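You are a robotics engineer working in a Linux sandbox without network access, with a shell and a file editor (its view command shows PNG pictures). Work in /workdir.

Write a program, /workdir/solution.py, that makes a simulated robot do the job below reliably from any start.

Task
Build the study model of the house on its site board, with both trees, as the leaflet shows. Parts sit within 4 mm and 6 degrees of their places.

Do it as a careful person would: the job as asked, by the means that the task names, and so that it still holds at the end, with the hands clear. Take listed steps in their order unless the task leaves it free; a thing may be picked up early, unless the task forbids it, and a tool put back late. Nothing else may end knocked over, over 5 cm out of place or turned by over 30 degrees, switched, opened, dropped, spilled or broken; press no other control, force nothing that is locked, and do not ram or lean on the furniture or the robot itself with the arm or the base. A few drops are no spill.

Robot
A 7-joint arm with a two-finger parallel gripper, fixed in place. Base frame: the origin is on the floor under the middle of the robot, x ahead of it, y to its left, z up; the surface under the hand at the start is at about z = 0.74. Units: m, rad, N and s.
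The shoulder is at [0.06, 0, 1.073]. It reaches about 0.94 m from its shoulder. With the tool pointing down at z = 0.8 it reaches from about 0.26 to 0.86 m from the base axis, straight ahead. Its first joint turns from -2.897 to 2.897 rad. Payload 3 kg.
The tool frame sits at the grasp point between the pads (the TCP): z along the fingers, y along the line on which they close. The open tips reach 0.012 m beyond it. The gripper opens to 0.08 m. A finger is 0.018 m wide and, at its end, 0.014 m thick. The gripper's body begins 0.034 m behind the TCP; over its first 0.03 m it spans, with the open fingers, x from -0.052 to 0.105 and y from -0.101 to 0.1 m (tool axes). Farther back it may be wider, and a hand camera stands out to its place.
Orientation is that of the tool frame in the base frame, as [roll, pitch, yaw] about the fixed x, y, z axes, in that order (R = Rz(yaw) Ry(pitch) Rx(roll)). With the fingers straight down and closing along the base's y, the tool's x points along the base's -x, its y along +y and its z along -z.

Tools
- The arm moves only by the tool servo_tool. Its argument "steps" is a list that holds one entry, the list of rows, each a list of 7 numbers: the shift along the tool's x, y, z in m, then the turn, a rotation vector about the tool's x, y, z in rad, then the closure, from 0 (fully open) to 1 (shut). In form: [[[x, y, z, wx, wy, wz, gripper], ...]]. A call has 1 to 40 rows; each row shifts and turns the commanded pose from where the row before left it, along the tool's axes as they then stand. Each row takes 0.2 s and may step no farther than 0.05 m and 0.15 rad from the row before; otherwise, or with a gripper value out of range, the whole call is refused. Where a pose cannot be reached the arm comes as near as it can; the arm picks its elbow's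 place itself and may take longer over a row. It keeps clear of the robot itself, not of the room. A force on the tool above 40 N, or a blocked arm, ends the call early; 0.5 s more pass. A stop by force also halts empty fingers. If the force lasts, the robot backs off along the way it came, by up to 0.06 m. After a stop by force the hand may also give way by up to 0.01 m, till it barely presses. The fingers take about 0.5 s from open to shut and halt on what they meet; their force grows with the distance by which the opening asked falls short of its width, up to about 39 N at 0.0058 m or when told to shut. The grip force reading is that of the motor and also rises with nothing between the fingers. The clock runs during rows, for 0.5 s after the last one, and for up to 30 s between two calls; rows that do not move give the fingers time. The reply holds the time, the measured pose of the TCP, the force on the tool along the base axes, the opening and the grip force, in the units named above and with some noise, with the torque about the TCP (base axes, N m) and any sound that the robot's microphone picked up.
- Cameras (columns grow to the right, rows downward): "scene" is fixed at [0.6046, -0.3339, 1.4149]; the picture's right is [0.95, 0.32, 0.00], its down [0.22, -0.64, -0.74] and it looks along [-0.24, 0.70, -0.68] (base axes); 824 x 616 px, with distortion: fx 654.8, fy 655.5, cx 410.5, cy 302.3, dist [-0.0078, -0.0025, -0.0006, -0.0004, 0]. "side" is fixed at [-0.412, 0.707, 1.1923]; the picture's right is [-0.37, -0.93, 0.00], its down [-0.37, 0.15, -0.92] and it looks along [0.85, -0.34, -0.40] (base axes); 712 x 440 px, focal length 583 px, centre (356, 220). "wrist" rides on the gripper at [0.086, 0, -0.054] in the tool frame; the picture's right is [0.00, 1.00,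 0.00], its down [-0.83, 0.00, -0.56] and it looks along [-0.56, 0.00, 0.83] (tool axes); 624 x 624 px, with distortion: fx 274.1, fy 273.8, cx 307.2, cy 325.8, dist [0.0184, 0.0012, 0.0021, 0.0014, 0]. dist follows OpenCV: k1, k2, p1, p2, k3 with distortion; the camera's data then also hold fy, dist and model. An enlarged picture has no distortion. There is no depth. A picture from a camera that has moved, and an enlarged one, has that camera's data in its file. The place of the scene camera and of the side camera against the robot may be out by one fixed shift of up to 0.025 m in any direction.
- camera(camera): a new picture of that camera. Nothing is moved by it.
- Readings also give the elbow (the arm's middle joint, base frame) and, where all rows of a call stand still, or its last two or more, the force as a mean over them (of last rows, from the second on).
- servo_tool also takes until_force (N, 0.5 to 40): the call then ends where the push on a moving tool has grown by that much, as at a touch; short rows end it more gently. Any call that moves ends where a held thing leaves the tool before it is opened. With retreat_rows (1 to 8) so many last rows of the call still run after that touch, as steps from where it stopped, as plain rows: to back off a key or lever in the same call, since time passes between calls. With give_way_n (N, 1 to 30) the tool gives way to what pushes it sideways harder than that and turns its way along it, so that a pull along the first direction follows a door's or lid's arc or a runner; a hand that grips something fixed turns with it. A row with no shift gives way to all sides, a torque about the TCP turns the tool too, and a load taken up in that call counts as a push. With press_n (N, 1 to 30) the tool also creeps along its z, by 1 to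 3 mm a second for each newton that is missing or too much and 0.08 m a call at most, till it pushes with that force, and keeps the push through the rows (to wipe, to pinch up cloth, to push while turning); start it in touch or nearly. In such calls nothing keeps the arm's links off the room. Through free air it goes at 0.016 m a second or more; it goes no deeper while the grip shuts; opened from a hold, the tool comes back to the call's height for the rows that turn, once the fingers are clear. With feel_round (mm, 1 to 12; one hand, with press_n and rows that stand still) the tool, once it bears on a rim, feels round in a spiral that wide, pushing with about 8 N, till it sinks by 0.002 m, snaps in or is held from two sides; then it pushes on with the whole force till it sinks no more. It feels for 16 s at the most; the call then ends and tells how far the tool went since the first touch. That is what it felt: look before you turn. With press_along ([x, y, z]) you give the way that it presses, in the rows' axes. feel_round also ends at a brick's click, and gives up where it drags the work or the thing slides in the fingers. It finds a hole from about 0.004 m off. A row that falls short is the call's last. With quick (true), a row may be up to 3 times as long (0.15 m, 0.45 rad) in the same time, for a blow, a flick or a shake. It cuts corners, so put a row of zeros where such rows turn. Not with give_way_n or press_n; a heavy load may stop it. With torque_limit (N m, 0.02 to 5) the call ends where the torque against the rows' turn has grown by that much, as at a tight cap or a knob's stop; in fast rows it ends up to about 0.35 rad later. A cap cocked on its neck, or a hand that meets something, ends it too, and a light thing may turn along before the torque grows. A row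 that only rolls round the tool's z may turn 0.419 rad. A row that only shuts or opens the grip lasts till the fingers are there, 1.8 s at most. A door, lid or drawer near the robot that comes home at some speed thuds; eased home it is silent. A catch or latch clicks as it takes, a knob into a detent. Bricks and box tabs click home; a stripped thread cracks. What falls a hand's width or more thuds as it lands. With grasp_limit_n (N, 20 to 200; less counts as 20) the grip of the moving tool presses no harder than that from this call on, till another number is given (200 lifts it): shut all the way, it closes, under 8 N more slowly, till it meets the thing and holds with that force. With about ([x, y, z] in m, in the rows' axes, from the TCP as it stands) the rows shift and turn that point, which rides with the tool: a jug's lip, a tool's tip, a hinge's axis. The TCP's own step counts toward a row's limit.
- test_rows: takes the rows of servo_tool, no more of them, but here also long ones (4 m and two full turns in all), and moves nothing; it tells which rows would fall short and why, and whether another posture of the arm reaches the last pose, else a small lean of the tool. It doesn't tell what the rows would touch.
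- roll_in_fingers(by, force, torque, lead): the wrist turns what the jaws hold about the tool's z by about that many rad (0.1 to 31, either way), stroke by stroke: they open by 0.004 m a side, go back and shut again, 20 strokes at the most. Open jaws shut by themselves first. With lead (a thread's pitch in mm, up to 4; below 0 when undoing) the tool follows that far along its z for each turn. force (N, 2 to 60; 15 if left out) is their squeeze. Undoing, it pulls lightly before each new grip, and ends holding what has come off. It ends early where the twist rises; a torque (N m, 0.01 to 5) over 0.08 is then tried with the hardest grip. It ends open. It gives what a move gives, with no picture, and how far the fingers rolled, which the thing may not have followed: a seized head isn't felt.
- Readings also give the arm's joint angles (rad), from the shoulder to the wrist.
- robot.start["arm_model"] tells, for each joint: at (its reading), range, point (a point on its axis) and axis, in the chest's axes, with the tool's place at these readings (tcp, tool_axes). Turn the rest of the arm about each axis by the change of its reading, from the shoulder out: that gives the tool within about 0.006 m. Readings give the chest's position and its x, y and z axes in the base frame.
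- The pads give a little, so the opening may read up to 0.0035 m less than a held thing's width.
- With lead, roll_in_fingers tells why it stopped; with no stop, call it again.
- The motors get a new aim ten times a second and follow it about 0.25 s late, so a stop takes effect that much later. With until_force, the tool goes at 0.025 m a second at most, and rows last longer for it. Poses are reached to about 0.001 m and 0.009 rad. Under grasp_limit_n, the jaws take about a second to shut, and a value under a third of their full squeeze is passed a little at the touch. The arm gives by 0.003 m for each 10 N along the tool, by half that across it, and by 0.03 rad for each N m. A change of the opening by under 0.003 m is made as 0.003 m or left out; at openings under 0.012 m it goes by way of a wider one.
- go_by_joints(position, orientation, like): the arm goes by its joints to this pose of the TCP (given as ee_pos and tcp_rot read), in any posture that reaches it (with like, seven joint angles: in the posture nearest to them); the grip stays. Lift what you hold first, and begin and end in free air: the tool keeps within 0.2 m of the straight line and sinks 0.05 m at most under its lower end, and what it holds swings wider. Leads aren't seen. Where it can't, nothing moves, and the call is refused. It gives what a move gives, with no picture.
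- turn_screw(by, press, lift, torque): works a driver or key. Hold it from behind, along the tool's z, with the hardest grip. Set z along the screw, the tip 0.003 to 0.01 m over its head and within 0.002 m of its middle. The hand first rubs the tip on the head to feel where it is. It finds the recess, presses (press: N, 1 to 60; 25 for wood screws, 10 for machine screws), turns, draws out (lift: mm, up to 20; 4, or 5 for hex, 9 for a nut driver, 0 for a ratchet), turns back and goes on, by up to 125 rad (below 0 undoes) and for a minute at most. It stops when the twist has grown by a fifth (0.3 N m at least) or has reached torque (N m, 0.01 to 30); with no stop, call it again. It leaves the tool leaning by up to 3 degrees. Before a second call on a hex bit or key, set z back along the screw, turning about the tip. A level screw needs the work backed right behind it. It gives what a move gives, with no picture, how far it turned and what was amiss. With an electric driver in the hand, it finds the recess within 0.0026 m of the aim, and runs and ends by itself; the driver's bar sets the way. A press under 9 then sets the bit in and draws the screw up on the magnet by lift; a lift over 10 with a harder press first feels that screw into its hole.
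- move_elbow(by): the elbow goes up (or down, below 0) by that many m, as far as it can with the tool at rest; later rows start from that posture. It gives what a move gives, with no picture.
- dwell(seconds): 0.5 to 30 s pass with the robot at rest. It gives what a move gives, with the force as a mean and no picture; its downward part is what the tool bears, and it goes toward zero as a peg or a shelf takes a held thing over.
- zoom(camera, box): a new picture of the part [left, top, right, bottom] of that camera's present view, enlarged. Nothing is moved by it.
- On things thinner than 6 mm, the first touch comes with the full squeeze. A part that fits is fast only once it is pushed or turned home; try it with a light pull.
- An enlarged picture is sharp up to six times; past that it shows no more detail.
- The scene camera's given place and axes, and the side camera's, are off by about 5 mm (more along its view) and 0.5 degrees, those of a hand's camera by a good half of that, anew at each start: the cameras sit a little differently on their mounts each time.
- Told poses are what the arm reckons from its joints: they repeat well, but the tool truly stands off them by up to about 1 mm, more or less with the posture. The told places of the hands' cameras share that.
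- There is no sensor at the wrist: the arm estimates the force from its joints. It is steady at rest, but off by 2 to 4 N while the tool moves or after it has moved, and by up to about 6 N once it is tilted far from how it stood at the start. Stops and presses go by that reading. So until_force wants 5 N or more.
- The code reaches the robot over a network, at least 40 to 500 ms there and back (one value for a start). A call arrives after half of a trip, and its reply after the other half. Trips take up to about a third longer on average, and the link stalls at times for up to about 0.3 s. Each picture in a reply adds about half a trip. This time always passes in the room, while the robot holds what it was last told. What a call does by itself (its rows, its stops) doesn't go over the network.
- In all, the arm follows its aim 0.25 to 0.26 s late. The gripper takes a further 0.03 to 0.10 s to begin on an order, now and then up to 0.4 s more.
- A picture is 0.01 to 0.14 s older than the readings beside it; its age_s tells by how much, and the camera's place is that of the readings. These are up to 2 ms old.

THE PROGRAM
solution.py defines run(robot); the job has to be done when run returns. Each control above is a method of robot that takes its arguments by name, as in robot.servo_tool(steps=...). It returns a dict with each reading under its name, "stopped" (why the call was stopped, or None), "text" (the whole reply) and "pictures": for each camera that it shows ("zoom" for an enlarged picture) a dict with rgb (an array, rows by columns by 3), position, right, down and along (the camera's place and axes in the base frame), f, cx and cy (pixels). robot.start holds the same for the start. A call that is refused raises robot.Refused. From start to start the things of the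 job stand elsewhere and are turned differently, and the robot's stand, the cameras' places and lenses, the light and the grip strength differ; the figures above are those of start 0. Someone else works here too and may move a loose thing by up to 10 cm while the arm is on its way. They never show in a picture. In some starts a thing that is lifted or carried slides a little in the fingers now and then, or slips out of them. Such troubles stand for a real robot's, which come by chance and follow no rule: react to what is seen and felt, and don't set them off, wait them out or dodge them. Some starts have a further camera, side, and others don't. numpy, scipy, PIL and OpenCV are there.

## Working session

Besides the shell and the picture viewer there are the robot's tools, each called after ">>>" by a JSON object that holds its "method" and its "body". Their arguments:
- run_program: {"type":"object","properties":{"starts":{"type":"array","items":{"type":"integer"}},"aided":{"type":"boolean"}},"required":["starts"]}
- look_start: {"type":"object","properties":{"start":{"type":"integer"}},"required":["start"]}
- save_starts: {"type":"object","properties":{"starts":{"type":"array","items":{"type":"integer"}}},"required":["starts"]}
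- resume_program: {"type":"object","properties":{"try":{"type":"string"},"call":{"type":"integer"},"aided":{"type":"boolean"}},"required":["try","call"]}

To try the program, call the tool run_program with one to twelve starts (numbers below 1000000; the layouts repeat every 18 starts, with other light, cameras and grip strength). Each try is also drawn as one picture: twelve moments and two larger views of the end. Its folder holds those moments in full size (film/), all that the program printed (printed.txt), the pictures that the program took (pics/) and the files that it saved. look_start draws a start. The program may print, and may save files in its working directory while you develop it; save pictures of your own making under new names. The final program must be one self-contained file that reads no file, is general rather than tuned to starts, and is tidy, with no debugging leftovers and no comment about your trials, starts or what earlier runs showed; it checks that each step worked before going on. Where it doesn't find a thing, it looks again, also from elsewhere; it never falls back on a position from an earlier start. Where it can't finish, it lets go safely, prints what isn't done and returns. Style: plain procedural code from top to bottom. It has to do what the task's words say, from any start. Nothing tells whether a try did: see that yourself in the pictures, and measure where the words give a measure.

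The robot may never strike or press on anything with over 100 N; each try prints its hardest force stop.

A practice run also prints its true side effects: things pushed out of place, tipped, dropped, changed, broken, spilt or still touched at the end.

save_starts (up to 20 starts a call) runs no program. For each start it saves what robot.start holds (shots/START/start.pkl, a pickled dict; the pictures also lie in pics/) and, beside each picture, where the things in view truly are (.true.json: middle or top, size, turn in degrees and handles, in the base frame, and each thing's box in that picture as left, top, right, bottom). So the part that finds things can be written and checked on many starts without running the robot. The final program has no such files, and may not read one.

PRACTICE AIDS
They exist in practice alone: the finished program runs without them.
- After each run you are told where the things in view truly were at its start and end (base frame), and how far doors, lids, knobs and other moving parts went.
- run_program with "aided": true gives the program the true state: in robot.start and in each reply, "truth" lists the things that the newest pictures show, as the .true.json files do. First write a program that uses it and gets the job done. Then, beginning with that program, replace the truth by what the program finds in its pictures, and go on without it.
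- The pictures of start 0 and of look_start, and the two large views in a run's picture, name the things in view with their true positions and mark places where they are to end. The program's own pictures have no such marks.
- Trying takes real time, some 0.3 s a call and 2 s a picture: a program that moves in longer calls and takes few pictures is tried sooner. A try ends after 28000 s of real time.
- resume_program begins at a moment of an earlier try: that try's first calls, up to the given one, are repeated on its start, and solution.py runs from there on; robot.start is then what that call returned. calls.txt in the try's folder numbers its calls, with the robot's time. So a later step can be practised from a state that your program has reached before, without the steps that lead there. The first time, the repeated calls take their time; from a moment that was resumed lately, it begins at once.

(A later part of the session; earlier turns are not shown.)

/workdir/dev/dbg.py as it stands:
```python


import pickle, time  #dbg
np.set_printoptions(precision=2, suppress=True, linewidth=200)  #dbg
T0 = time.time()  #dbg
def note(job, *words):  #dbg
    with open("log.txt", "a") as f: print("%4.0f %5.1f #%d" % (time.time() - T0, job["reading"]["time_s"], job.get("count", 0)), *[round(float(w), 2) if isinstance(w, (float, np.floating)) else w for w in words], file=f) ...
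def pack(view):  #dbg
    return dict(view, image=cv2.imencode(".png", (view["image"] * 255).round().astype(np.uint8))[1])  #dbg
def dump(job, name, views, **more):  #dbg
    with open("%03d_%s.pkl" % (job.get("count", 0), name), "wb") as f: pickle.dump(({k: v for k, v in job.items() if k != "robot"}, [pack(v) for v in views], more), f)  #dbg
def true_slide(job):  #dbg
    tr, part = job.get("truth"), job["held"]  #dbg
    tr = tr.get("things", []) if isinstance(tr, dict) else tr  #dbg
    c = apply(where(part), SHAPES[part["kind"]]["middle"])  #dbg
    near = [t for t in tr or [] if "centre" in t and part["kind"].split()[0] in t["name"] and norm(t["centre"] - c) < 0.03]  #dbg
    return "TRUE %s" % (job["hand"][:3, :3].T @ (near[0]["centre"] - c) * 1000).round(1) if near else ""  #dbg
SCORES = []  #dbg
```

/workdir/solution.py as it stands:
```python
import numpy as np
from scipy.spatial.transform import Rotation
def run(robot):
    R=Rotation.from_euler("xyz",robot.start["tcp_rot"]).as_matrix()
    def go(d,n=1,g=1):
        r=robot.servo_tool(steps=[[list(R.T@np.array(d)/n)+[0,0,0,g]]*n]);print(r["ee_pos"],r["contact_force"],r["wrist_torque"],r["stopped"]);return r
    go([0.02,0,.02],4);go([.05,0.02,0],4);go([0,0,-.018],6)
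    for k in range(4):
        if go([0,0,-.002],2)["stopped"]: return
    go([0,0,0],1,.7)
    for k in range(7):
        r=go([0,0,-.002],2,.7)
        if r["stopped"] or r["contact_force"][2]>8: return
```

View /tmp/o.png

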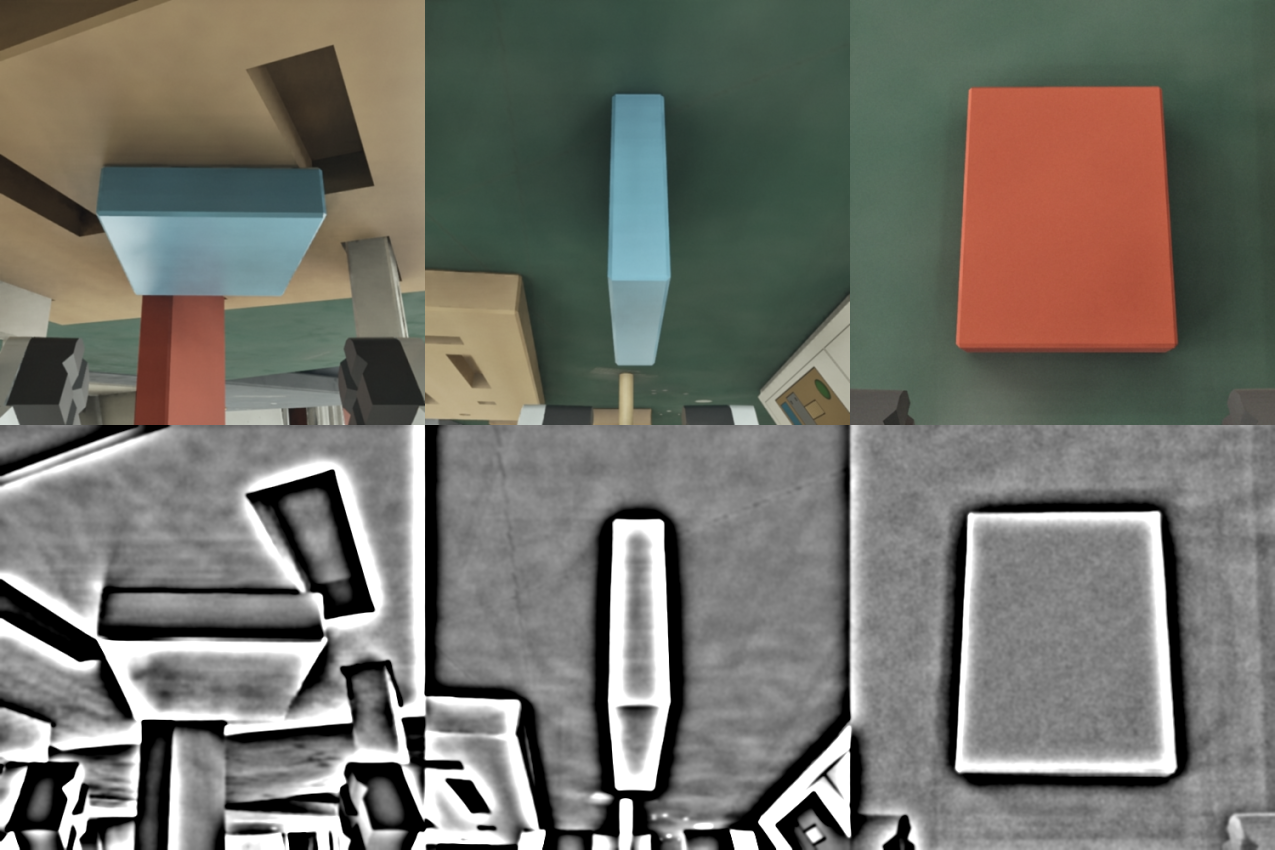

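```bash
cd /workdir && sh(){ grep -E "#($2) (grip|SLID|STOP|hold|closed)" runs/026_start$1/log.txt | tr -s ' ' | sed -E 's/\[ /[/g; s/grip \[([0-9.]+ [0-9.]+)[^]]*\] \[[^]]*\]/grip \1/; s/ w [0-9.]+ pick.*//; s/^ ?[0-9]+ //' | cut -c1-110; echo; }; sh 43 '13[89]|14[0-9]|15[0-7]'; sh 43 '3[0-9]'; sh 45 '8[0-7]'; sh 45 '16[2-9]|24[1-7]'; sh 39 '5[7-9]|6[0-9]|7[0-4]'
```

```text
649.7 #139 hold column 1 1 0.59 at [0. 0. 61.52]
665.6 #142 closed 11.2 42.2 [0.7, 0.4, -0.1] [-0.71 -0.6 -0.05 -2.37 -4.54 -0.11]
674.3 #145 grip 0.97 0.96 best [0.03 0.19 7.23] TRUE [-1.2 0.7 0.3]
674.3 #145 hold column 1 4 0.26 at [0.02 0.73 61.76]
682.4 #146 grip 0.84 0.92 best [-3.34 2.02 44.5 ] TRUE [-1.1 0.1 -0.1]
682.4 #146 SLID? 0.84 0.93
688.1 #149 grip 0.96 0.95 best [0.1 -0.25 11.21] TRUE [-0.6 0.5 0.5]
688.1 #149 hold column 1 4 0.24 at [0. 0.81 61.33]
695.8 #150 grip 0.77 0.93 best [-3.25 1.93 44.26] TRUE [-0.7 0.1 0.4]
695.8 #150 SLID? 0.77 0.94
701.6 #153 grip 0.96 0.96 best [0.34 -0.49 9.13] TRUE [-0.8 0.7 -0. ]
701.6 #153 hold column 1 4 0.27 at [0. 1.05 61.09]
709.1 #154 grip 0.53 0.79 best [-2.57 4.04 36.88] TRUE [-1.5 -0. 3.2]
709.1 #154 SLID? 0.53 0.9
714.7 #157 grip 0.77 0.77 best [0.21 2.28 6.26] TRUE [-1.1 0.8 2.6]
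714.7 #157 hold column 1 4 0.19 at [0.08 0.9 63.86]
722.3 #157 STOP stopped in row 16: the held thing left the tool; the commanded pose is now the measured one [0

129.3 #30 hold red wall 1 1 0.0 at [-0. 0. 62.]
144.2 #33 closed 11.2 41.8 [-0.5, 1.3, -0.3] [-0.65 0.08 -0.94 -4.58 -0.93 -0.35]
147.5 #33 hold red wall 1 1 0.18 at [-0.65 0. 62.94]
151.7 #34 grip 0.71 0.82 best [-0.08 3.88 5.74] TRUE [-0.1 -1.2 4. ]
151.7 #34 SLID? 0.71 0.99
157.3 #37 grip 0.7 0.71 best [0.29 3.79 -1.49] TRUE [0.3 -0.1 4.2]
157.3 #37 hold red wall 1 1 0.19 at [-0.94 -0.02 66.73]
165.0 #38 grip 0.99 0.99 best [-0.1 3.9 5.99] TRUE [-0.1 -1.2 0.7]
167.7 #39 grip 0.99 0.99 best [-0.11 3.89 6.65] TRUE [0.1 -1. -0. ]

316.5 #80 hold column 1 1 0.59 at [0. 0. 61.52]
330.1 #83 closed 11.2 38.2 [-0.3, 0.4, 0.6] [0.43 -0.57 -0.51 1.7 -4.42 0.04]
336.7 #86 grip 0.97 0.97 best [-0.27 -0.3 6.2 ] TRUE [0.1 -1.3 -0.4]
336.7 #86 hold column 1 3 0.24 at [-0.1 -0.69 61.72]
342.0 #87 grip 0.93 0.84 best [-0.06 0.74 -10.46] TRUE [0.6 -0.4 0.8]
343.6 #87 STOP stopped in row 4: the held thing left the tool; the commanded pose is now the measured one [0.2

640.9 #164 closed 55.0 37.4 [-0.5, 0.9, 3.2] [0.06 0.27 0.34 -0.76 2.84 -2.31]
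643.7 #164 hold terrace slab 1 1 0.24 at [0. 28.73 13.66]
648.0 #165 grip 0.68 0.98 best [0.46 0.28 -41.4 ] TRUE [-0.1 1.6 1.7]
648.0 #165 SLID? 0.68 0.98
652.5 #168 grip 0.8 0.97 best [0.5 0.11 -37.71] TRUE [0.9 1.5 0.6]
652.5 #168 hold terrace slab 1 1 0.37 at [-0.23 29.23 13.75]
657.6 #169 grip 0.97 0.97 best [0.47 0.23 -41.42] TRUE [-0.6 1.5 0.1]
1014.4 #242 closed 55.4 37.2 [-0.5, 0.2, 3.3] [0.18 -0.73 -0.52 -1.78 3.2 -1.93]
1017.2 #242 hold roof 1 2 0.18 at [-0.18 -0. 18.81]
1020.9 #243 grip 0.58 0.98 best [-0.05 3.26 2.55] TRUE [0.2 -0.6 2.3]
1020.9 #243 SLID? 0.58 0.98
1025.6 #246 grip 0.61 0.74 best [-0.07 3.77 2.24] TRUE [-0. 1.2 2.1]
1025.6 #246 hold roof 1 2 0.18 at [-0.25 0.04 22.58]
1031.5 #247 grip 0.98 0.97 best [-0.06 3.28 2.93] TRUE [0.6 0.5 0.4]

221.8 #58 grip 0.97 0.97 best [0.53 -0.28 1.51] TRUE [-0.4 0.3 0.1]
221.8 #58 hold column 1 3 0.38 at [0.05 -0.12 62.32]
227.8 #59 grip 0.94 0.95 best [-0.31 0.08 8.7 ] TRUE [0. -0.1 -0.1]
230.2 #60 grip 0.87 0.94 best [-3.45 1.92 43.07] TRUE [-0.7 0.4 -0.4]
230.2 #60 SLID? 0.87 0.94
238.2 #63 grip 0.96 0.9 best [0.99 -1.16 1.59] TRUE [-0.9 -0. 0.6]
238.2 #63 hold column 1 3 0.33 at [0.06 0.34 61.43]
245.4 #64 grip 0.89 0.93 best [0.1 -0.24 5.65] TRUE [-0.7 0. 1.2]
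247.6 #65 grip 0.81 0.93 best [-0.67 0.46 14.48] TRUE [-0.3 0.2 1.2]
247.6 #65 SLID? 0.81 0.93
255.0 #68 grip 0.89 0.89 best [1.07 -1.28 1.59] TRUE [-1.2 -0.1 0.4]
255.0 #68 hold column 1 3 0.33 at [0.06 0.42 61.32]
262.8 #69 grip 0.91 0.95 best [-0.27 0.22 6.24] TRUE [-0.5 0.3 0.7]
265.1 #70 grip 0.73 0.95 best [-2.49 1.46 32.66] TRUE [-1.3 -0.5 1.5]
265.1 #70 SLID? 0.73 0.95
272.5 #73 grip 0.9 0.9 best [1.12 -1.31 1.24] TRUE [-1.2 -0.3 0.5]
272.5 #73 hold column 1 3 0.33 at [0.08 0.46 61.29]
280.2 #74 grip 0.92 0.96 best [-0.09 0.06 5.78] TRUE [-1.1 -0.4 0.9]
```

```bash
cd /workdir; ls; wc -l src/*.py; cat build.py
```

```text
an
build.py
callof
dev
lg
mont.py
pics
runs
shots
solution.py
src
src_bak1
src_bak2
src_bak3
src_bak4
start0
t1.py
t10.py
t11.py
t12.py
t13.py
t14.py
t15.py
t16.py
t17.py
t18.py
t19.py
t2.py
t20.py
t21.py
t22.py
t3.py
t4.py
t5.py
t6.py
t7.py
t8.py
t9.py
v1.py
v2.py
   78 src/a_math.py
  129 src/b_shape.py
   86 src/c_kit.py
  183 src/d_fit.py
  213 src/e_arm.py
  296 src/f_see.py
  209 src/g_find.py
  178 src/h_hold.py
  451 src/i_job.py
 1823 total
import sys,glob
final='final' in sys.argv
files=sorted(glob.glob('/workdir/src/*.py'))
if not final: files.insert(1,'/workdir/dev/dbg.py')
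files+=[a for a in sys.argv[1:] if a.endswith('.py')]
s=''.join(open(f).read() for f in files)
if final: s=''.join(l for l in s.splitlines(True) if not l.rstrip().endswith('#dbg'))
open('/workdir/solution.py','w').write(s);compile(s,'solution.py','exec');print(len(s.splitlines()),'lines')
```

```bash
cd /workdir; cat src/a_math.py src/b_shape.py src/c_kit.py
```

```text
"""Builds the study model of the house on its site board, in the order of the leaflet."""
import functools
import itertools

import cv2
import numpy as np
from numpy.linalg import inv, norm
from scipy.spatial.transform import Rotation

MM = 0.001
PI = np.pi
UP = np.array([0.0, 0.0, 1.0])
OVAL = np.array([1.0, 1.0, 1.1])
TABLE_HEIGHT = 0.74
WIDEST = 0.08
HAND_SIGMA = (0.4 * MM, 0.4 * MM, 0.4 * MM, 0.001, 0.001, 0.001)
ON_A_TOP = (10 * MM, 10 * MM, 0, 0, 0, 0.15)
NEAR_A_TOP = (10 * MM, 10 * MM, 1 * MM, 0.005, 0.005, 0.05)
ANYHOW = (5 * MM, 5 * MM, 5 * MM, 0.15, 0.15, 0.15)
FIRMLY_HELD = (1 * MM, 0.5 * MM, 0.5 * MM, 0.01, 0.005, 0.02)
LOOSELY_HELD = (4 * MM, 0.5 * MM, 4 * MM, 0.03, 0.15, 0.03)
SURE = 0.66
PLAY = 7 * MM
HOVER = 15 * MM
PAD_AREA = 216
POOR_HOLD = 5.0


def require(condition, trouble):
    """Breaks off the present action unless the condition holds. The job then goes on from what is known."""
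    if not condition:
        raise RuntimeError(trouble)


# ---------------------------------------------------------------- poses

def pose(R=np.eye(3), p=(0, 0, 0)):
    T = np.eye(4)
    T[:3, :3] = R
    T[:3, 3] = p
    return T


def shift(x=0.0, y=0.0, z=0.0):
    return pose(p=(x, y, z))


def turn(x=0.0, y=0.0, z=0.0):
    return pose(cv2.Rodrigues(np.array([x, y, z], float))[0])


def rotvec(R):
    return Rotation.from_matrix(R[:3, :3]).as_rotvec()


def from_six(d):
    return shift(*d[:3]) @ turn(*d[3:])


def to_six(T):
    return np.r_[T[:3, 3], rotvec(T)]


def apply(T, points):
    return np.asarray(points) @ T[:3, :3].T + T[:3, 3]


def wrap(angle):
    return (angle + PI) % (2 * PI) - PI


def yaw_of(T):
    return np.arctan2(T[1, 0], T[0, 0])


def unit(v):
    return v / np.maximum(norm(v, axis=-1, keepdims=True), 1e-12)


# ---------------------------------------------------------------- shapes

def inside(shape, points, margin=0.0):
    """Tells which points, given in the shape's own frame, lie in its material."""
    def in_box(box, grow):
        return np.all((points > box[0] - grow) & (points < box[1] + grow), axis=-1)

    def in_rod(rod, grow):
        x, y, radius, low, high = rod
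        return ((np.hypot(points[..., 0] - x, points[..., 1] - y) < radius + grow)
                & (points[..., 2] > low - grow) & (points[..., 2] < high + grow))

    hit = np.zeros(points.shape[:-1], bool)
    for box in shape["boxes"]:
        hit |= in_box(box, margin)
    for rod in shape["rods"]:
        hit |= in_rod(rod, margin)
    for height, radius in shape["balls"]:
        hit |= norm((points - height * UP) / OVAL, axis=-1) < radius + margin
    for box in shape["cuts"]:
        hit &= ~in_box(box, -margin)
    for hole in shape["holes"]:
        hit &= ~in_rod(hole, -margin)
    return hit


def spaced(low, high, step):
    count = max(1, int((high - low) / step + 0.37))
    return low + (np.arange(count) + 0.5) * (high - low) / count


def edge_rows(points, along, first, second, bevel, colour, rounded=False):
    """Rows of edge samples: place, direction, the normals of both faces, bevel, colour, roundness, edge number."""
    rows = np.zeros((len(points), 16))
    rows[:, 0:3], rows[:, 3:6], rows[:, 6:9], rows[:, 9:12] = points, along, first, second
    rows[:, 12:15] = bevel, list(COLOURS).index(colour), rounded
    return rows


def box_edges(shape, box, bevel, colour, step):
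    """Samples those edges of a box that are outer edges of the whole shape."""
    rows = []
    axes = np.eye(3)
    quadrants = np.array([[1, 1], [1, -1], [-1, 1], [-1, -1]])
    for a, b, c in ((0, 1, 2), (1, 2, 0), (2, 0, 1)):
        for i, j in itertools.product((0, 1), repeat=2):
            run = spaced(box[0, a] + 0.8 * MM, box[1, a] - 0.8 * MM, step)
            points = np.outer(run, axes[a]) + box[i, b] * axes[b] + box[j, c] * axes[c]
            filled = inside(shape, points[:, None] + 0.1 * MM * quadrants @ axes[[b, c]])
            keep = filled.sum(1) == 1
            side = -quadrants[filled.argmax(1)][keep]
            rows.append(edge_rows(points[keep], axes[a], side[:, :1] * axes[b], side[:, 1:] * axes[c], bevel, colour))
    return rows


def box_faces(box, step):
    """Samples the faces of a box: rows of place and normal."""
    rows = []
    for axis, side in itertools.product(range(3), (0, 1)):
        runs = [[box[side, k]] if k == axis else spaced(box[0, k], box[1, k], step) for k in range(3)]
        points = np.array(list(itertools.product(*runs)))
        rows.append(np.c_[points, np.tile(np.eye(3)[axis] * (2 * side - 1), (len(points), 1))])
    return np.vstack(rows)


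def ring(count, offset=0.0):
    angles = (np.arange(count) + offset) * 2 * PI / count
    return np.c_[np.cos(angles), np.sin(angles), np.zeros(count)]


def make_shape(colours, boxes=(), cuts=(), holes=(), rods=(), balls=(), paint=(), bevel=1.0, step=2.0, symmetry=1):
    """Makes a shape from measures in mm.

    A box or cut is (x, y, length, width, bottom, top), a rod or hole (x, y, radius, bottom, top), a ball
    (height, radius) and a patch of blue paint (x, y, length, width, height). The last colour is that of
    the last solid.
    """
    def corners(items):
        return np.array([[[x - a / 2, y - b / 2, low], [x + a / 2, y + b / 2, high]]
                         for x, y, a, b, low, high in items]).reshape(-1, 2, 3) * MM

    shape = {"boxes": corners(boxes), "cuts": corners(cuts), "holes": np.reshape(holes, (-1, 5)) * MM,
             "rods": np.reshape(rods, (-1, 5)) * MM, "balls": np.reshape(balls, (-1, 2)) * MM, "symmetry": symmetry}
    step, bevel, main = step * MM, bevel * MM, colours[0]
    edges, faces, lumps = [], [], shape.setdefault("lumps", {})
    for number, box in enumerate(shape["boxes"]):
        colour = colours[-1] if number == len(boxes) - 1 else main
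        edges += box_edges(shape, box, bevel, colour, step)
        faces.append((box_faces(box, 2 * step), colour))
        lumps.setdefault(colour, []).append(list(itertools.product(*box.T)))
    for box in shape["cuts"]:
        edges += box_edges(shape, box, 0, main, 0.6 * step)
    for x, y, radius, low, high in shape["holes"]:
        out = ring(16)
        edges.append(edge_rows(out * radius + [x, y, high], np.cross(UP, out), UP, -out, 0, main))
        if low <= 0:
            edges.append(edge_rows(out * radius + [x, y, low], np.cross(UP, out), -UP, -out, 0, main))
    for x, y, radius, low, high in shape["rods"]:
        middles = [[x, y, z] for z in spaced(low + MM, high - 2 * MM, step)]
        edges.append(np.vstack([edge_rows(ring(32) * radius + middle, UP, ring(32, -0.5), ring(32, 0.5), 0, main, True)
                                for middle in middles]))
        faces += [(np.c_[ring(8) * radius + middle, ring(8)], main) for middle in middles]
        out = ring(16)
        z, normal = (low, -UP) if low <= 0 else (high, UP)
        edges.append(edge_rows(out * radius + [x, y, z], np.cross(UP, out), normal, out, bevel, main))
        lumps.setdefault(main, []).append(np.vstack([out * radius + [x, y, z] for z in (low, high)]))
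    for height, radius in shape["balls"]:
        out = np.vstack([ring(12) * np.sqrt(1 - z * z) + z * UP for z in spaced(-1, 1, 0.2)])
        lumps[colours[-1]] = [out * radius * OVAL + height * UP]
        faces.append((np.c_[lumps[colours[-1]][0], unit(out / OVAL)], colours[-1]))
    skin = np.vstack([np.c_[rows, np.full(len(rows), list(COLOURS).index(colour))] for rows, colour in faces])
    for x, y, a, b, z in paint:
        patch = corners([(x, y, a, b, z - 9, z)])
        rows = np.vstack(box_edges(dict(shape, boxes=patch), patch[0], 0, "blue", step))
        edges.append(rows[rows[:, 2] > (z - 0.1) * MM])
        lumps["blue"] = [edges[-1][:, :3]]
        skin[inside(dict(shape, boxes=patch), skin[:, :3], 0.1 * MM), 6] = list(COLOURS).index("blue")
    below, above = skin[:, :3] - 0.1 * MM * skin[:, 3:6], skin[:, :3] + 0.1 * MM * skin[:, 3:6]
    shape["skin"] = skin[inside(shape, below) & ~inside(shape, above)]
    shape["edges"] = np.vstack(edges)
    shape["edges"][:, 15] = np.repeat(1 + np.arange(len(edges)), [len(rows) for rows in edges])
    points = shape["points"] = np.vstack([shape["edges"][:, :3], shape["skin"][:, :3]])
    shape["bounds"] = np.array([points.min(0), points.max(0)])
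    shape["middle"] = shape["bounds"].mean(0)
    shape["centre"] = shape["skin"][:, :3].mean(0)
    shape["radius"] = norm(points - shape["middle"], axis=1).max()
    return shape



# ---------------------------------------------------------------- the kit and the leaflet's steps

# Colours as (log red/green, log blue/green, log brightness) against the board's, each with its spread.
COLOURS = {
    "board": (0.0, 0.0, -0.05, 0.04, 0.05, 0.3),
    "rack": (0.035, 0.0, -0.35, 0.04, 0.05, 0.3),
    "pine": (-0.025, 0.0, -0.08, 0.045, 0.06, 0.33),
    "beam": (0.2, -0.065, -0.6, 0.06, 0.065, 0.35),
    "red": (0.5, 0.03, -0.65, 0.11, 0.06, 0.35),
    "blue": (-0.41, 0.315, -0.18, 0.09, 0.05, 0.3),
    "white": (-0.085, 0.165, 0.03, 0.035, 0.045, 0.27),
    "grey": (-0.115, 0.215, -0.13, 0.03, 0.035, 0.22),
    "dark": (-0.155, 0.245, -0.8, 0.035, 0.035, 0.2),
    "leaf": (-0.41, -0.26, -0.48, 0.06, 0.08, 0.33),
    "table": (-0.34, 0.1, -0.66, 0.065, 0.045, 0.35),
}
TABLE = list(COLOURS).index("table")
TO_HUES = np.array([[1, 0, 1 / 3], [-1, -1, 1 / 3], [0, 1, 1 / 3]], np.float32)
SHAPES = {
    "site board": make_shape(
        ["board"], [(0, 0, 280, 190, 0, 18)],
        cuts=[(-100, 42, 12.6, 48.6, 8, 18), (-36, 60, 80.6, 12.6, 8, 18), (42, 13.5, 48.6, 12.6, 8, 18),
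              (-45, 26, 12.6, 12.6, 8, 18), (56, 56, 12.6, 12.6, 8, 18), (26, -72, 12.6, 12.6, 8, 18),
              (58, -72, 12.6, 12.6, 8, 18), (-21, -40, 66.6, 26.6, 8, 18)],
        holes=[(113, 30, 5.3, 8, 18), (-110, -60, 5.3, 8, 18)], paint=[(106.5, -45, 43, 70, 18.05)], step=3),
    "leaflet": make_shape(["white"], [(0, 148, 425, 296, 0, 3)], bevel=0.1, step=6),
    "wall rack": make_shape(
        ["rack"], [(0, 0, 170, 190, 0, 16)], step=3,
        cuts=[(0, 70, 81.6, 13.6, 6, 16)] + [(x, y, 49.6, 13.6, 6, 16) for x in (-42, 42) for y in (0, -70)]),
    "column rack": make_shape(
        ["rack"], [(0, 0, 110, 160, 0, 16)], step=3, holes=[(x, 58, 5.4, 6, 16) for x in (-33, 33)],
        cuts=[(x, y, 13.6, 13.6, 6, 16) for x in (-25, 25) for y in (-60, -5)]),
    "red wall": make_shape(["red"], [(0, 0, 48, 12, 0, 64)], bevel=0.8, symmetry=2),
    "blue wall": make_shape(["blue"], [(0, 0, 48, 12, 0, 64)], bevel=0.8, symmetry=2),
    "window wall": make_shape(
        ["white"], [(0, 0, 80, 12, 0, 64)], cuts=[(x, 0, 20, 12.01, 28, 50) for x in (-18, 18)], bevel=0.8, symmetry=2),
    "notched wall": make_shape(
        ["white"], [(0, 0, 48, 12, 0, 52)], bevel=0.8, symmetry=2,
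        cuts=[(0, 0, 16, 12.01, 17, 36)] + [(x, 0, 10.6, 12.01, 47, 52.01) for x in (-15, 15)]),
    "column": make_shape(["pine"], [(0, 0, 12, 12, 0, 64)], rods=[(0, 0, 2.9, 64, 72.6)], bevel=0.8, symmetry=4),
    "staircase": make_shape(
        ["pine"], [(-29 + 8 * k, 0, 8, 26, 0, 17 + 8.5 * k) for k in range(7)] + [(28, 0, 10, 26, 0, 76.2)], bevel=0.7),
    "long slab": make_shape(
        ["grey"], [(0, 0, 180, 56, 0, 12)], cuts=[(x, 0, 12.6, 48.6, 5, 12) for x in (-65, 45)],
        holes=[(-25, -16, 3.3, -0.01, 12), (76, 14, 3.3, -0.01, 12)], bevel=0.75),
    "terrace slab": make_shape(
        ["grey"], [(0, 0, 56, 98, 0, 12)], holes=[(x, -36, 3.3, -0.01, 12) for x in (-16, 16)], bevel=0.75),
    "beam": make_shape(
        ["beam"], [(0, 0, 144, 10, 0, 16)], cuts=[(x, 0, 12.6, 10.01, -0.01, 4) for x in (-55, 55)],
        bevel=0.7, symmetry=2),
    "roof": make_shape(
        ["dark", "blue"], [(0, 0, 96.2, 18.8, 0, 11), (0, 0, 156, 56, 11, 20), (0, 0, 50, 22, 20, 33.5)], symmetry=2),
    "tree": make_shape(["pine", "leaf"], rods=[(0, 0, 5, 0, 50)], balls=[(58, 18)], bevel=0.8, symmetry=24),
}
PLAIN = ("red wall", "blue wall")
FURNISHINGS = ("leaflet", "wall rack", "column rack")
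LEAFLET_LEAN = np.radians(60.6)

# The places that the racks offer: the rack, what it holds, x and y in mm.
RACK_SLOTS = ([("wall rack", "wall", x, y) for x, y in ((0, 70), (-42, 0), (42, 0), (-42, -70), (42, -70))]
              + [("column rack", "column", x, y) for x in (-25, 25) for y in (-60, -5)])
RACK_FLOOR = 6 * MM

# The leaflet: each part, its foot on the board (mm), its turn (degrees) and the earlier steps that it fits into.
STEPS = [
    ("blue wall", 42, 13.5, 8, 0, ()),
    ("red wall", -100, 42, 8, 90, ()),
    ("window wall", -36, 60, 8, 0, ()),
    ("column", -45, 26, 8, 0, ()),
    ("column", 56, 56, 8, 0, ()),
    ("column", 26, -72, 8, 0, ()),
    ("column", 58, -72, 8, 0, ()),
    ("staircase", -21, -40, 8, 0, ()),
    ("long slab", -20, 42, 72, 0, (3, 4)),
    ("terrace slab", 42, -36, 72, 0, (5, 6)),
    ("notched wall", -85, 42, 77, 90, (8,)),
    ("notched wall", 25, 42, 77, 90, (8,)),
    ("beam", -30, 27, 120, 0, (10, 11)),
    ("beam", -30, 57, 120, 0, (10, 11)),
    ("roof", -30, 42, 125, 0, (12, 13)),
    ("tree", 113, 30, 8, 0, ()),
    ("tree", -110, -60, 8, 0, ()),
]
PARTS = [step[0] for step in STEPS]
```

```bash
cd /workdir; cat src/d_fit.py src/e_arm.py
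```

```text
# ---------------------------------------------------------------- fitting shapes to pictures
#
# A link is a pose with an uncertainty. The pose of a thing or a camera is the product of a chain of links.
# A thing is {"kind", "chain"}; a view is a picture with the chain of its camera.

def link(T, sigma=(0, 0, 0, 0, 0, 0)):
    return {"T": T.copy(), "prior": T.copy(), "sigma": np.array(sigma, float)}


def where(item):
    T = np.eye(4)
    for one in item["chain"]:
        T = T @ one["T"]
    return T


def project(view, points):
    local = apply(inv(where(view)), points)
    depth = np.maximum(local[..., 2], 1e-4)
    return local[..., :2] / depth[..., None] * view["f"] + view["centre"], depth


def in_picture(view, pixels, border=2):
    height, width = view["size"]
    return np.all((pixels > border) & (pixels < [width - 1 - border, height - 1 - border]), axis=-1)


def sample(image, pixels):
    pixels = np.clip(pixels, -9999, 9999).astype(np.float32)
    return cv2.remap(image, pixels[..., 0], pixels[..., 1], cv2.INTER_LINEAR, borderMode=cv2.BORDER_REPLICATE)


def ray_spans(boxes, start, rays):
    """Where each ray enters and leaves each box, as fractions of its length."""
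    rays = np.where(np.abs(rays) < 1e-9, 1e-9, rays)
    a = (boxes[:, 0] - start) / rays[:, None]
    b = (boxes[:, 1] - start) / rays[:, None]
    return np.minimum(a, b).max(2), np.maximum(a, b).min(2)


def hidden(eye, points, solids):
    """Tells which points are hidden from the eye by the solids, a list of (shape, pose, margin)."""
    covered = np.zeros(len(points), bool)
    for shape, T, margin in solids:
        start = apply(inv(T), eye)
        rays = (points - eye) @ T[:3, :3]
        length = norm(rays, axis=1)
        part = np.clip(rays @ (shape["middle"] - start) / length ** 2, 0, 1)
        near = norm(start + part[:, None] * rays - shape["middle"], axis=1) < shape["radius"] + abs(margin)
        if not near.any():
            continue
        rays, length = rays[near], length[near]
        boxes = list(shape["boxes"])
        for x, y, radius, low, high in shape["rods"]:
            half = radius * (0.9 if margin > 0 else 0.68)
            boxes.append(np.array([[x - half, y - half, low], [x + half, y + half, high]]))
        enter, leave = ray_spans(np.array(boxes) + [[-margin], [margin]], start, rays)
        leave = np.minimum(leave, 1 - (0.3 * MM + 2 * max(margin, 0)) / length[:, None])
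        hit = (enter < leave) & (enter > 0)
        if len(shape["cuts"]) and margin <= 0:
            cut_enter, cut_leave = ray_spans(shape["cuts"] + [[margin], [-margin]], start, rays)
            hit &= ~((cut_enter[:, None] <= enter[..., None]) & (cut_leave[:, None] >= leave[..., None])).any(2)
        hit = hit.any(1)
        for height, radius in shape["balls"]:
            part = np.clip(rays @ (height * UP - start) / length ** 2, 0, 1)
            hit |= norm((start + part[:, None] * rays - height * UP) / OVAL, axis=1) < radius + margin
        covered[near] |= hit
    return covered


def solids_for(view, thing, others):
    """All that may hide a part of the thing in this view: itself, the other things and the robot."""
    solids = [(SHAPES[thing["kind"]], where(thing), -0.1 * MM)]
    solids += [(SHAPES[other["kind"]], where(other), 0.4 * MM) for other in others if other is not thing]
    return solids + view["robot"]


def outline(view, thing, others):
    """The samples of a thing's edges that the view shows, with their pixels and outward normals there."""
    shape, T, camera = SHAPES[thing["kind"]], where(thing), where(view)
    eye = apply(inv(T), camera[:3, 3])
    rows = shape["edges"]
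    for height, radius in shape["balls"]:
        towards = (eye - height * UP) / OVAL
        sine = radius / norm(towards)
        side = unit(np.cross(towards, [0.6, 0.8, 0.01]))
        axes = np.array([side, np.cross(unit(towards), side), unit(towards)])
        out = (ring(48) * np.sqrt(1 - sine ** 2) + sine * UP) @ axes
        rim = edge_rows(out * radius * OVAL + height * UP, np.cross(axes[2], out) * OVAL, axes[2], out - axes[2],
                        0, "leaf", True)
        rows = np.vstack([rows, rim])
    sight = unit(eye - rows[:, :3])
    first, second = (sight * rows[:, 6:9]).sum(1), (sight * rows[:, 9:12]).sum(1)
    crease = (first > 0) & (second > 0)
    keep = ((first > 0) | (second > 0)) & ~(crease & (rows[:, 14] > 0))
    share = np.where(crease, 0.5, (first > 0) == (first + second > 0))[:, None]
    local = rows[:, :3] - rows[:, 12:13] * (share * rows[:, 6:9] + (1 - share) * rows[:, 9:12])
    points = apply(T, local)
    pixels, depth = project(view, points)
    keep &= in_picture(view, pixels, 3)
    keep[keep] = ~hidden(camera[:3, 3], apply(T, rows[keep, :3]), solids_for(view, thing, others))
    rows, points, pixels, scale = rows[keep], points[keep], pixels[keep], view["f"] / depth[keep]
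    along = project(view, points + 0.1 * MM * rows[:, 3:6] @ T[:3, :3].T)[0] - pixels
    outward = project(view, points + 0.1 * MM * (rows[:, 6:9] + rows[:, 9:12]) @ T[:3, :3].T)[0] - pixels
    normal = unit(along)[:, ::-1] * [1, -1]
    normal *= np.where((normal * outward).sum(1) < 0, -1, 1)[:, None]
    return {"local": local[keep], "pixels": pixels, "normal": normal, "along": along * 10, "scale": scale,
            "crease": crease[keep], "vague": crease[keep] * rows[:, 12], "colour": rows[:, 13].astype(int),
            "edge": np.unique(rows[:, 15], return_inverse=True)[1]}


def find_edges(view, line, reach):
    """Looks across each edge sample for steps in colour. Adds the best few offsets and their strengths."""
    span = np.maximum(reach * line["scale"], 2.5)
    stride = max(0.5, span.max() / 40)
    count = int(span.max() / stride) + 5
    offsets = np.arange(-count, count + 1) * stride
    across = line["pixels"][:, None] + offsets[:, None] * line["normal"][:, None]
    profile = sum(sample(view["image"], across + k * line["along"][:, None]) for k in np.linspace(-0.8, 0.8, 7)) / 7
    profile = cv2.GaussianBlur(profile, (7, 1), 1.2)
    slope = norm(profile[:, 2:] - profile[:, :-2], axis=2) * max(1.0, 1.3 / stride)
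    before, middle, after = slope[:, :-2], slope[:, 1:-1], slope[:, 2:]
    places = offsets[2:-2] + 0.5 * stride * (after - before) / np.maximum(2 * middle - before - after, 1e-6)
    strength = np.where((middle > before) & (middle >= after) & (np.abs(places) < span[:, None]), middle, 0)
    strength = np.maximum(strength - 0.004, 0)
    quality = strength / (strength + 0.015) * np.sqrt(strength / (strength.max(1, keepdims=True) + 1e-9))
    best = np.arange(len(places))[:, None], np.argsort(-quality, axis=1)[:, :4]
    inner = profile[best[0], np.maximum(best[1] + 2 - max(2, int(2 / stride)), 0)]
    own = np.maximum(likeness(view, inner, line["colour"][:, None]), line["crease"][:, None])
    line.update(offsets=places[best], strength=strength[best], quality=quality[best] * (0.25 + 0.75 * own))
    return line


def edge_equations(view, thing, line, free, width):
    """The weighted linear equations that pull the thing's outline onto the edges found in one view.

    Light and blur shift an edge as a whole, so its samples share one error besides their own.
    """
    camera = where(view)
    points = apply(where(thing), line["local"])
    pixels, depth = project(view, points)
    misses = line["offsets"] - ((pixels - line["pixels"]) * line["normal"]).sum(1)[:, None]
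    tolerance = np.hypot(0.5, (width + line["vague"]) * line["scale"])[:, None]
    weights = line["quality"] / (1 + (misses / tolerance) ** 2) ** 2
    chosen = (np.arange(len(points)), weights.argmax(1))
    sigma = np.hypot(0.8, (0.15 * MM + width + 0.5 * line["vague"]) * line["scale"])
    weight = np.sqrt(weights[chosen] * np.minimum(norm(line["along"], axis=1) / (MM * line["scale"]), 1)) / sigma
    pull = np.c_[line["normal"] * view["f"], -((pixels - view["centre"]) * line["normal"]).sum(1)]
    pull = pull / depth[:, None] @ camera[:3, :3].T
    jacobian = np.zeros((len(points), 6 * len(free)))
    for sign, chain in ((1, thing["chain"]), (-1, view["chain"])):
        frame = np.eye(4)
        for one in chain:
            frame = frame @ one["T"]
            for number in (k for k, other in enumerate(free) if other is one):
                moment = np.cross(points - frame[:3, 3], pull)
                jacobian[:, 6 * number:6 * number + 6] += sign * np.c_[pull @ frame[:3, :3], moment @ frame[:3, :3]]
    rows = np.c_[jacobian, misses[chosen]] * weight[:, None]
    members = (line["edge"] == np.arange(line["edge"].max() + 1)[:, None]) * weight
    total = (members @ weight)[line["edge"]] + 1e-12
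    shared = np.hypot(0.2, (0.1 * MM + 0.3 * line["vague"]) * line["scale"])
    rows -= ((1 - 1 / np.sqrt(1 + shared ** 2 * total)) * weight / total)[:, None] * (members @ rows)[line["edge"]]
    return rows[:, :-1], rows[:, -1]


def fit(views, things, free, others, reaches):
    """Moves the free links until the things' outlines lie on the views' edges. Returns their covariance."""
    stiffness = np.concatenate([1 / np.maximum(one["sigma"], 1e-7) ** 2 for one in free])
    for reach in reaches:
        lines = [(view, thing, outline(view, thing, others)) for view in views for thing in things]
        lines = [(view, thing, find_edges(view, line, reach * MM)) for view, thing, line in lines if len(line["local"])]
        for width in (0.6, 0.4, 0.25, 0.15, 0.15):
            matrix = np.diag(stiffness)
            vector = stiffness * np.concatenate([to_six(inv(one["T"]) @ one["prior"]) for one in free])
            for view, thing, line in lines:
                jacobian, misses = edge_equations(view, thing, line, free, width * reach * MM)
                matrix += jacobian.T @ jacobian
                vector += jacobian.T @ misses
            for one, step in zip(free, np.linalg.solve(matrix, vector).reshape(-1, 6)):
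                one["T"] = one["T"] @ from_six(step)
    return inv(matrix)



# ---------------------------------------------------------------- moving the arm

def solid(boxes):
    """A bare shape, good for hiding things and for keeping clear of them."""
    boxes = np.reshape(boxes, (-1, 2, 3))
    low, high = boxes[:, 0].min(0), boxes[:, 1].max(0)
    corners = np.array([corner for box in boxes for corner in itertools.product(*box.T)])
    return {"boxes": boxes, "cuts": (), "rods": (), "balls": (), "corners": corners,
            "bounds": np.array([low, high]), "middle": (low + high) / 2, "radius": norm(high - low) / 2}


@functools.lru_cache(maxsize=None)
def hand_shape(opening):
    """The gripper's body, the box and the camera on it, the wrist and both fingers, in the tool frame."""
    half = opening / 2 / MM
    boxes = [(-18, -104, -41, 18, 104, -34), (-34, -104, -112, 34, 104, -40), (-54, -25, -103, -30, 25, -48),
             (30, -22, -132, 113, 22, -35), (-60, -102, -330, 60, 60, -110)]
    for width, thickness, low, high in ((9, 14, -8, 12), (10, 18, -15, -8), (11, 22, -22, -15), (11, 28, -34, -22)):
        boxes += [(-width, half, low, width, half + thickness, high), (-width, -half - thickness, low, width, -half, high)]
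    return solid(np.array(boxes) * MM)


def robot_solids(job):
    """The hand and the arm as they stand, as far as they may hide things."""
    joints = [job["shoulder"] - 0.35 * UP, job["shoulder"], np.array(job["reading"]["elbow"]),
              apply(job["hand"], -0.21 * UP)]
    solids = [(hand_shape(round(job["reading"]["opening"], 3)), job["hand"], 1 * MM)]
    for start, end in zip(joints, joints[1:]):
        along = unit(end - start)
        side = unit(np.cross(along, [0.01, 0.02, 1.0]))
        limb = solid([-0.085, -0.085, -0.05, 0.085, 0.085, norm(end - start)])
        solids.append((limb, pose(np.c_[side, np.cross(along, side), along], start), 1 * MM))
    return solids


def let_go(job):
    """Ends the record that a part is held. It counts as not found, last seen where the hand had it."""
    part, job["held"] = job["held"], None
    part["found"] = False
    set_pose(part, where(part))


def take_reading(job, reply, free_air=True):
    """Takes in a reply. Rows count from the commanded pose, which is never told: a filter keeps track of it."""
    hand = pose(Rotation.from_euler("xyz", reply["tcp_rot"]).as_matrix(), reply["ee_pos"])
    job.update(reading=reply, hand=hand, hand_link=link(hand, HAND_SIGMA))
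    scatter = np.diag([0.4 * MM] * 3 + [0.003] * 3) ** 2
    miss = np.r_[hand[:3, 3] - job["aim"][:3, 3], rotvec(hand @ inv(job["aim"]))]
    if reply["stopped"] or (free_air and (norm(miss[:3]) > 4 * MM or norm(miss[3:]) > 0.03)):
        job.update(aim=hand, aim_doubt=4 * scatter)
    elif free_air:
        gain = job["aim_doubt"] @ inv(job["aim_doubt"] + scatter)
        step = gain @ miss
        job["aim"] = pose(turn(*step[3:])[:3, :3] @ job["aim"][:3, :3], job["aim"][:3, 3] + step[:3])
        job["aim_doubt"] = job["aim_doubt"] - gain @ job["aim_doubt"] + 0.002 * scatter
    if reply["stopped"]: note(job, "STOP", reply["stopped"], reply["ee_pos"], reply["contact_force"], reply["opening"])  #dbg
    part = job["held"]
    if part:
        part["chain"][0] = job["hand_link"]
        if abs(reply["opening"] - part["width"] + 1 * MM) > 4.5 * MM:
            let_go(job)
        require(part["found"], f"the {part['kind']} slipped out of the fingers")
    require(not reply["stopped"], f"the arm was stopped ({reply['stopped']})")


def rows_through(job, poses, stride=None):
    """The rows that lead through the poses; with a stride, they are cut short enough to be run."""
    rows, last = [], job["aim"]
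    for T in poses:
        step = to_six(inv(last) @ T)
        count = 1 + int(max(norm(step[:3]) / stride, norm(step[3:]) / 0.145)) if stride else 1
        between = [from_six(step * k / count) for k in range(count + 1)]
        rows += [to_six(inv(a) @ b).tolist() + [job["closure"]] for a, b in zip(between, between[1:])]
        last = T
    return rows


def move(job, poses, stride=0.048, free_air=True, **options):
    """Moves the tool through the poses."""
    rows = rows_through(job, poses, stride)
    lever = np.eye(6)
    lever[:3, 3:] = np.cross(poses[-1][:3, 3] - job["aim"][:3, 3], np.eye(3))
    for first in range(0, len(rows), 40):
        reply = job["robot"].servo_tool(steps=[rows[first:first + 40]], **options)
        if reply["stopped"]:
            break
    job.update(aim=poses[-1], aim_doubt=lever @ job["aim_doubt"] @ lever.T)
    take_reading(job, reply, free_air)
    require(not free_air or norm(job["hand"][:3, 3] - poses[-1][:3, 3]) < 5 * MM, "the arm fell short")


def set_fingers(job, *openings):
    """Takes the fingers through the openings."""
    rows = [[0.0] * 6 + [float(np.clip(1 - opening / WIDEST, 0, 1))] for opening in openings]
    job["closure"] = rows[-1][6]
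    take_reading(job, job["robot"].servo_tool(steps=[rows]), free_air=False)


def in_reach(job, poses):
    try:
        reply = job["robot"].test_rows(steps=[rows_through(job, poses)])
    except job["robot"].Refused:
        note(job, "test refused")  #dbg
        return False
    if reply.get("would fall short"): note(job, "short:", len(poses), reply["would fall short"][:200])  #dbg
    return not reply.get("would fall short")


def to_polar(job, T):
    """A tool pose as bearing and distance from the shoulder, height, the wrist's roll and the tool's lean."""
    offset = T[..., :2, 3] - job["shoulder"][:2]
    bearing = np.arctan2(offset[..., 1], offset[..., 0])
    heading = np.arctan2(-T[..., 1, 0] - T[..., 0, 1], T[..., 1, 1] - T[..., 0, 0])
    roll = wrap(bearing - heading - job["rolls"].mean()) + job["rolls"].mean()
    lean = np.arccos(np.clip(-T[..., 2, 2], -1, 1)) / np.maximum(np.hypot(T[..., 2, 0], T[..., 2, 1]), 1e-6)
    return np.stack([bearing, norm(offset, axis=-1), T[..., 2, 3], roll, -lean * T[..., 2, 1], lean * T[..., 2, 0]], -1)


def from_polar(job, bearing, distance, height, roll, lean_x=0.0, lean_y=0.0):
    return (shift(*job["shoulder"][:2]) @ turn(z=bearing) @ shift(distance, 0, height)
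            @ turn(z=-roll) @ turn(y=PI) @ turn(lean_x, lean_y))


def obstacles(job, without=()):
    """Points on all that the hand must not meet."""
    clouds = [apply(where(thing), SHAPES[thing["kind"]]["points"]) for thing in job["things"]
              if thing["chain"] and not any(thing is other for other in without)]
    clouds += [camera["T"][:3, 3] + 0.05 * ring(8) + z * UP for camera in job["fixed"].values() for z in (-0.04, 0.04)]
    return np.vstack(clouds)


def gap(points, shape, T, most=0.03):
    """The room between the points and a bare shape, up to the given most."""
    local = apply(inv(T), points)
    for axis in (2, 0, 1):
        local = local[np.abs(local[:, axis] - shape["middle"][axis]) < np.ptp(shape["bounds"][:, axis]) / 2 + most]
    for low, high in shape["boxes"]:
        beyond = np.maximum(np.maximum(low - local, local - high), 0)
        most = min(most, np.sqrt(np.einsum("ij,ij->i", beyond, beyond).min(initial=1)))
    return most


def route(job, start, goal, points=None, bodies=()):
    """The way up, round the shoulder at the lowest clear height, and down. Bodies are (shape, pose in the hand)."""
    a, b = to_polar(job, start), to_polar(job, goal)
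    length = norm(start[:2, 3] - goal[:2, 3])
    share = np.linspace(0, 1, 4 + 3 * int(max(length / 0.09, norm(a[3:] - b[3:]) / 0.56)))
    way = a + share[:, None] * (b - a)
    pull = np.clip(np.minimum(share, 1 - share) * length / 0.2, 0, 1)
    way[:, 1] += pull * (np.clip(way[:, 1], 0.36, 0.6) - way[:, 1])
    way[:, 2] = max(a[2], b[2])
    for place in way:
        while place[2] < job["table"] + 0.4 and any(
                gap(points, shape, from_polar(job, *place) @ T, 0.02) < 0.019 for shape, T in bodies):
            way[:, 2] += 0.01
    across = [from_polar(job, *place) for place in way[::3]]
    return across[:1] + across + across[-1:] + [goal]


def moving_bodies(job):
    bodies = [(hand_shape(WIDEST), np.eye(4))]
    if job["held"]:
        bodies.append((solid(SHAPES[job["held"]["kind"]]["bounds"]), inv(job["hand"]) @ where(job["held"])))
    return bodies + [(hand_shape(0.03), np.eye(4)), (hand_shape(0.0), np.eye(4))]


def travel(job, goal):
    """Takes the hand to a pose in free air. Tells whether the arm can go that way."""
    way = route(job, job["aim"], goal, obstacles(job, [job["held"]]), moving_bodies(job))
    if not in_reach(job, way):
        return False
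    move(job, way)
    return True


def raised(job, tool):
    """The tool pose straight above this one in which the hand and what it holds clear the loose parts."""
    lowest = min(apply(tool @ T, shape["corners"])[:, 2].min() for shape, T in moving_bodies(job))
    return shift(z=max(job["table"] + 0.1 - lowest, 0.04)) @ tool


def rise(job):
    """Takes the hand straight up, clear of what stands near it."""
    goal = raised(job, shift(z=job["table"] - job["aim"][2, 3]) @ job["aim"])
    goal[2, 3] = max(goal[2, 3], job["aim"][2, 3])
    points = obstacles(job, [job["held"]])
    while goal[2, 3] < job["table"] + 0.25 and any(
            gap(points, shape, goal @ T) < 0.02 for shape, T in moving_bodies(job)):
        goal[2, 3] += 0.01
    if goal[2, 3] > job["aim"][2, 3] + 2 * MM:
        move(job, [goal], 0.02)


def stand_back(job):
    """Takes the empty hand high over the near side of the table, with the elbow straight above the arm."""
    bearing = to_polar(job, where(job["board"]))[0]
    home = from_polar(job, bearing, 0.42, job["table"] + 0.3, -0.6)
    travel(job, home)
    angles = list(job["reading"]["joint angles"])
    angles[0], angles[2], angles[4], angles[6] = bearing, 0.0, 0.0, -0.6
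    orientation = Rotation.from_matrix(home[:3, :3]).as_euler("xyz")
    reply = job["robot"].go_by_joints(position=home[:3, 3].tolist(), orientation=orientation.tolist(), like=angles)
    note(job, "HOME", np.array(job["reading"]["joint angles"]), np.array(reply["joint angles"]))  #dbg
    job.update(aim=home, aim_doubt=np.eye(6))
    take_reading(job, reply)


def wound_up(job):
    """Tells whether the elbow has drifted to one side."""
    sideways = wrap(to_polar(job, job["hand"])[0] - to_polar(job, where(job["board"]))[0])
    return abs(job["reading"]["joint angles"][2]) > 0.55 + 0.5 * abs(sideways)
```

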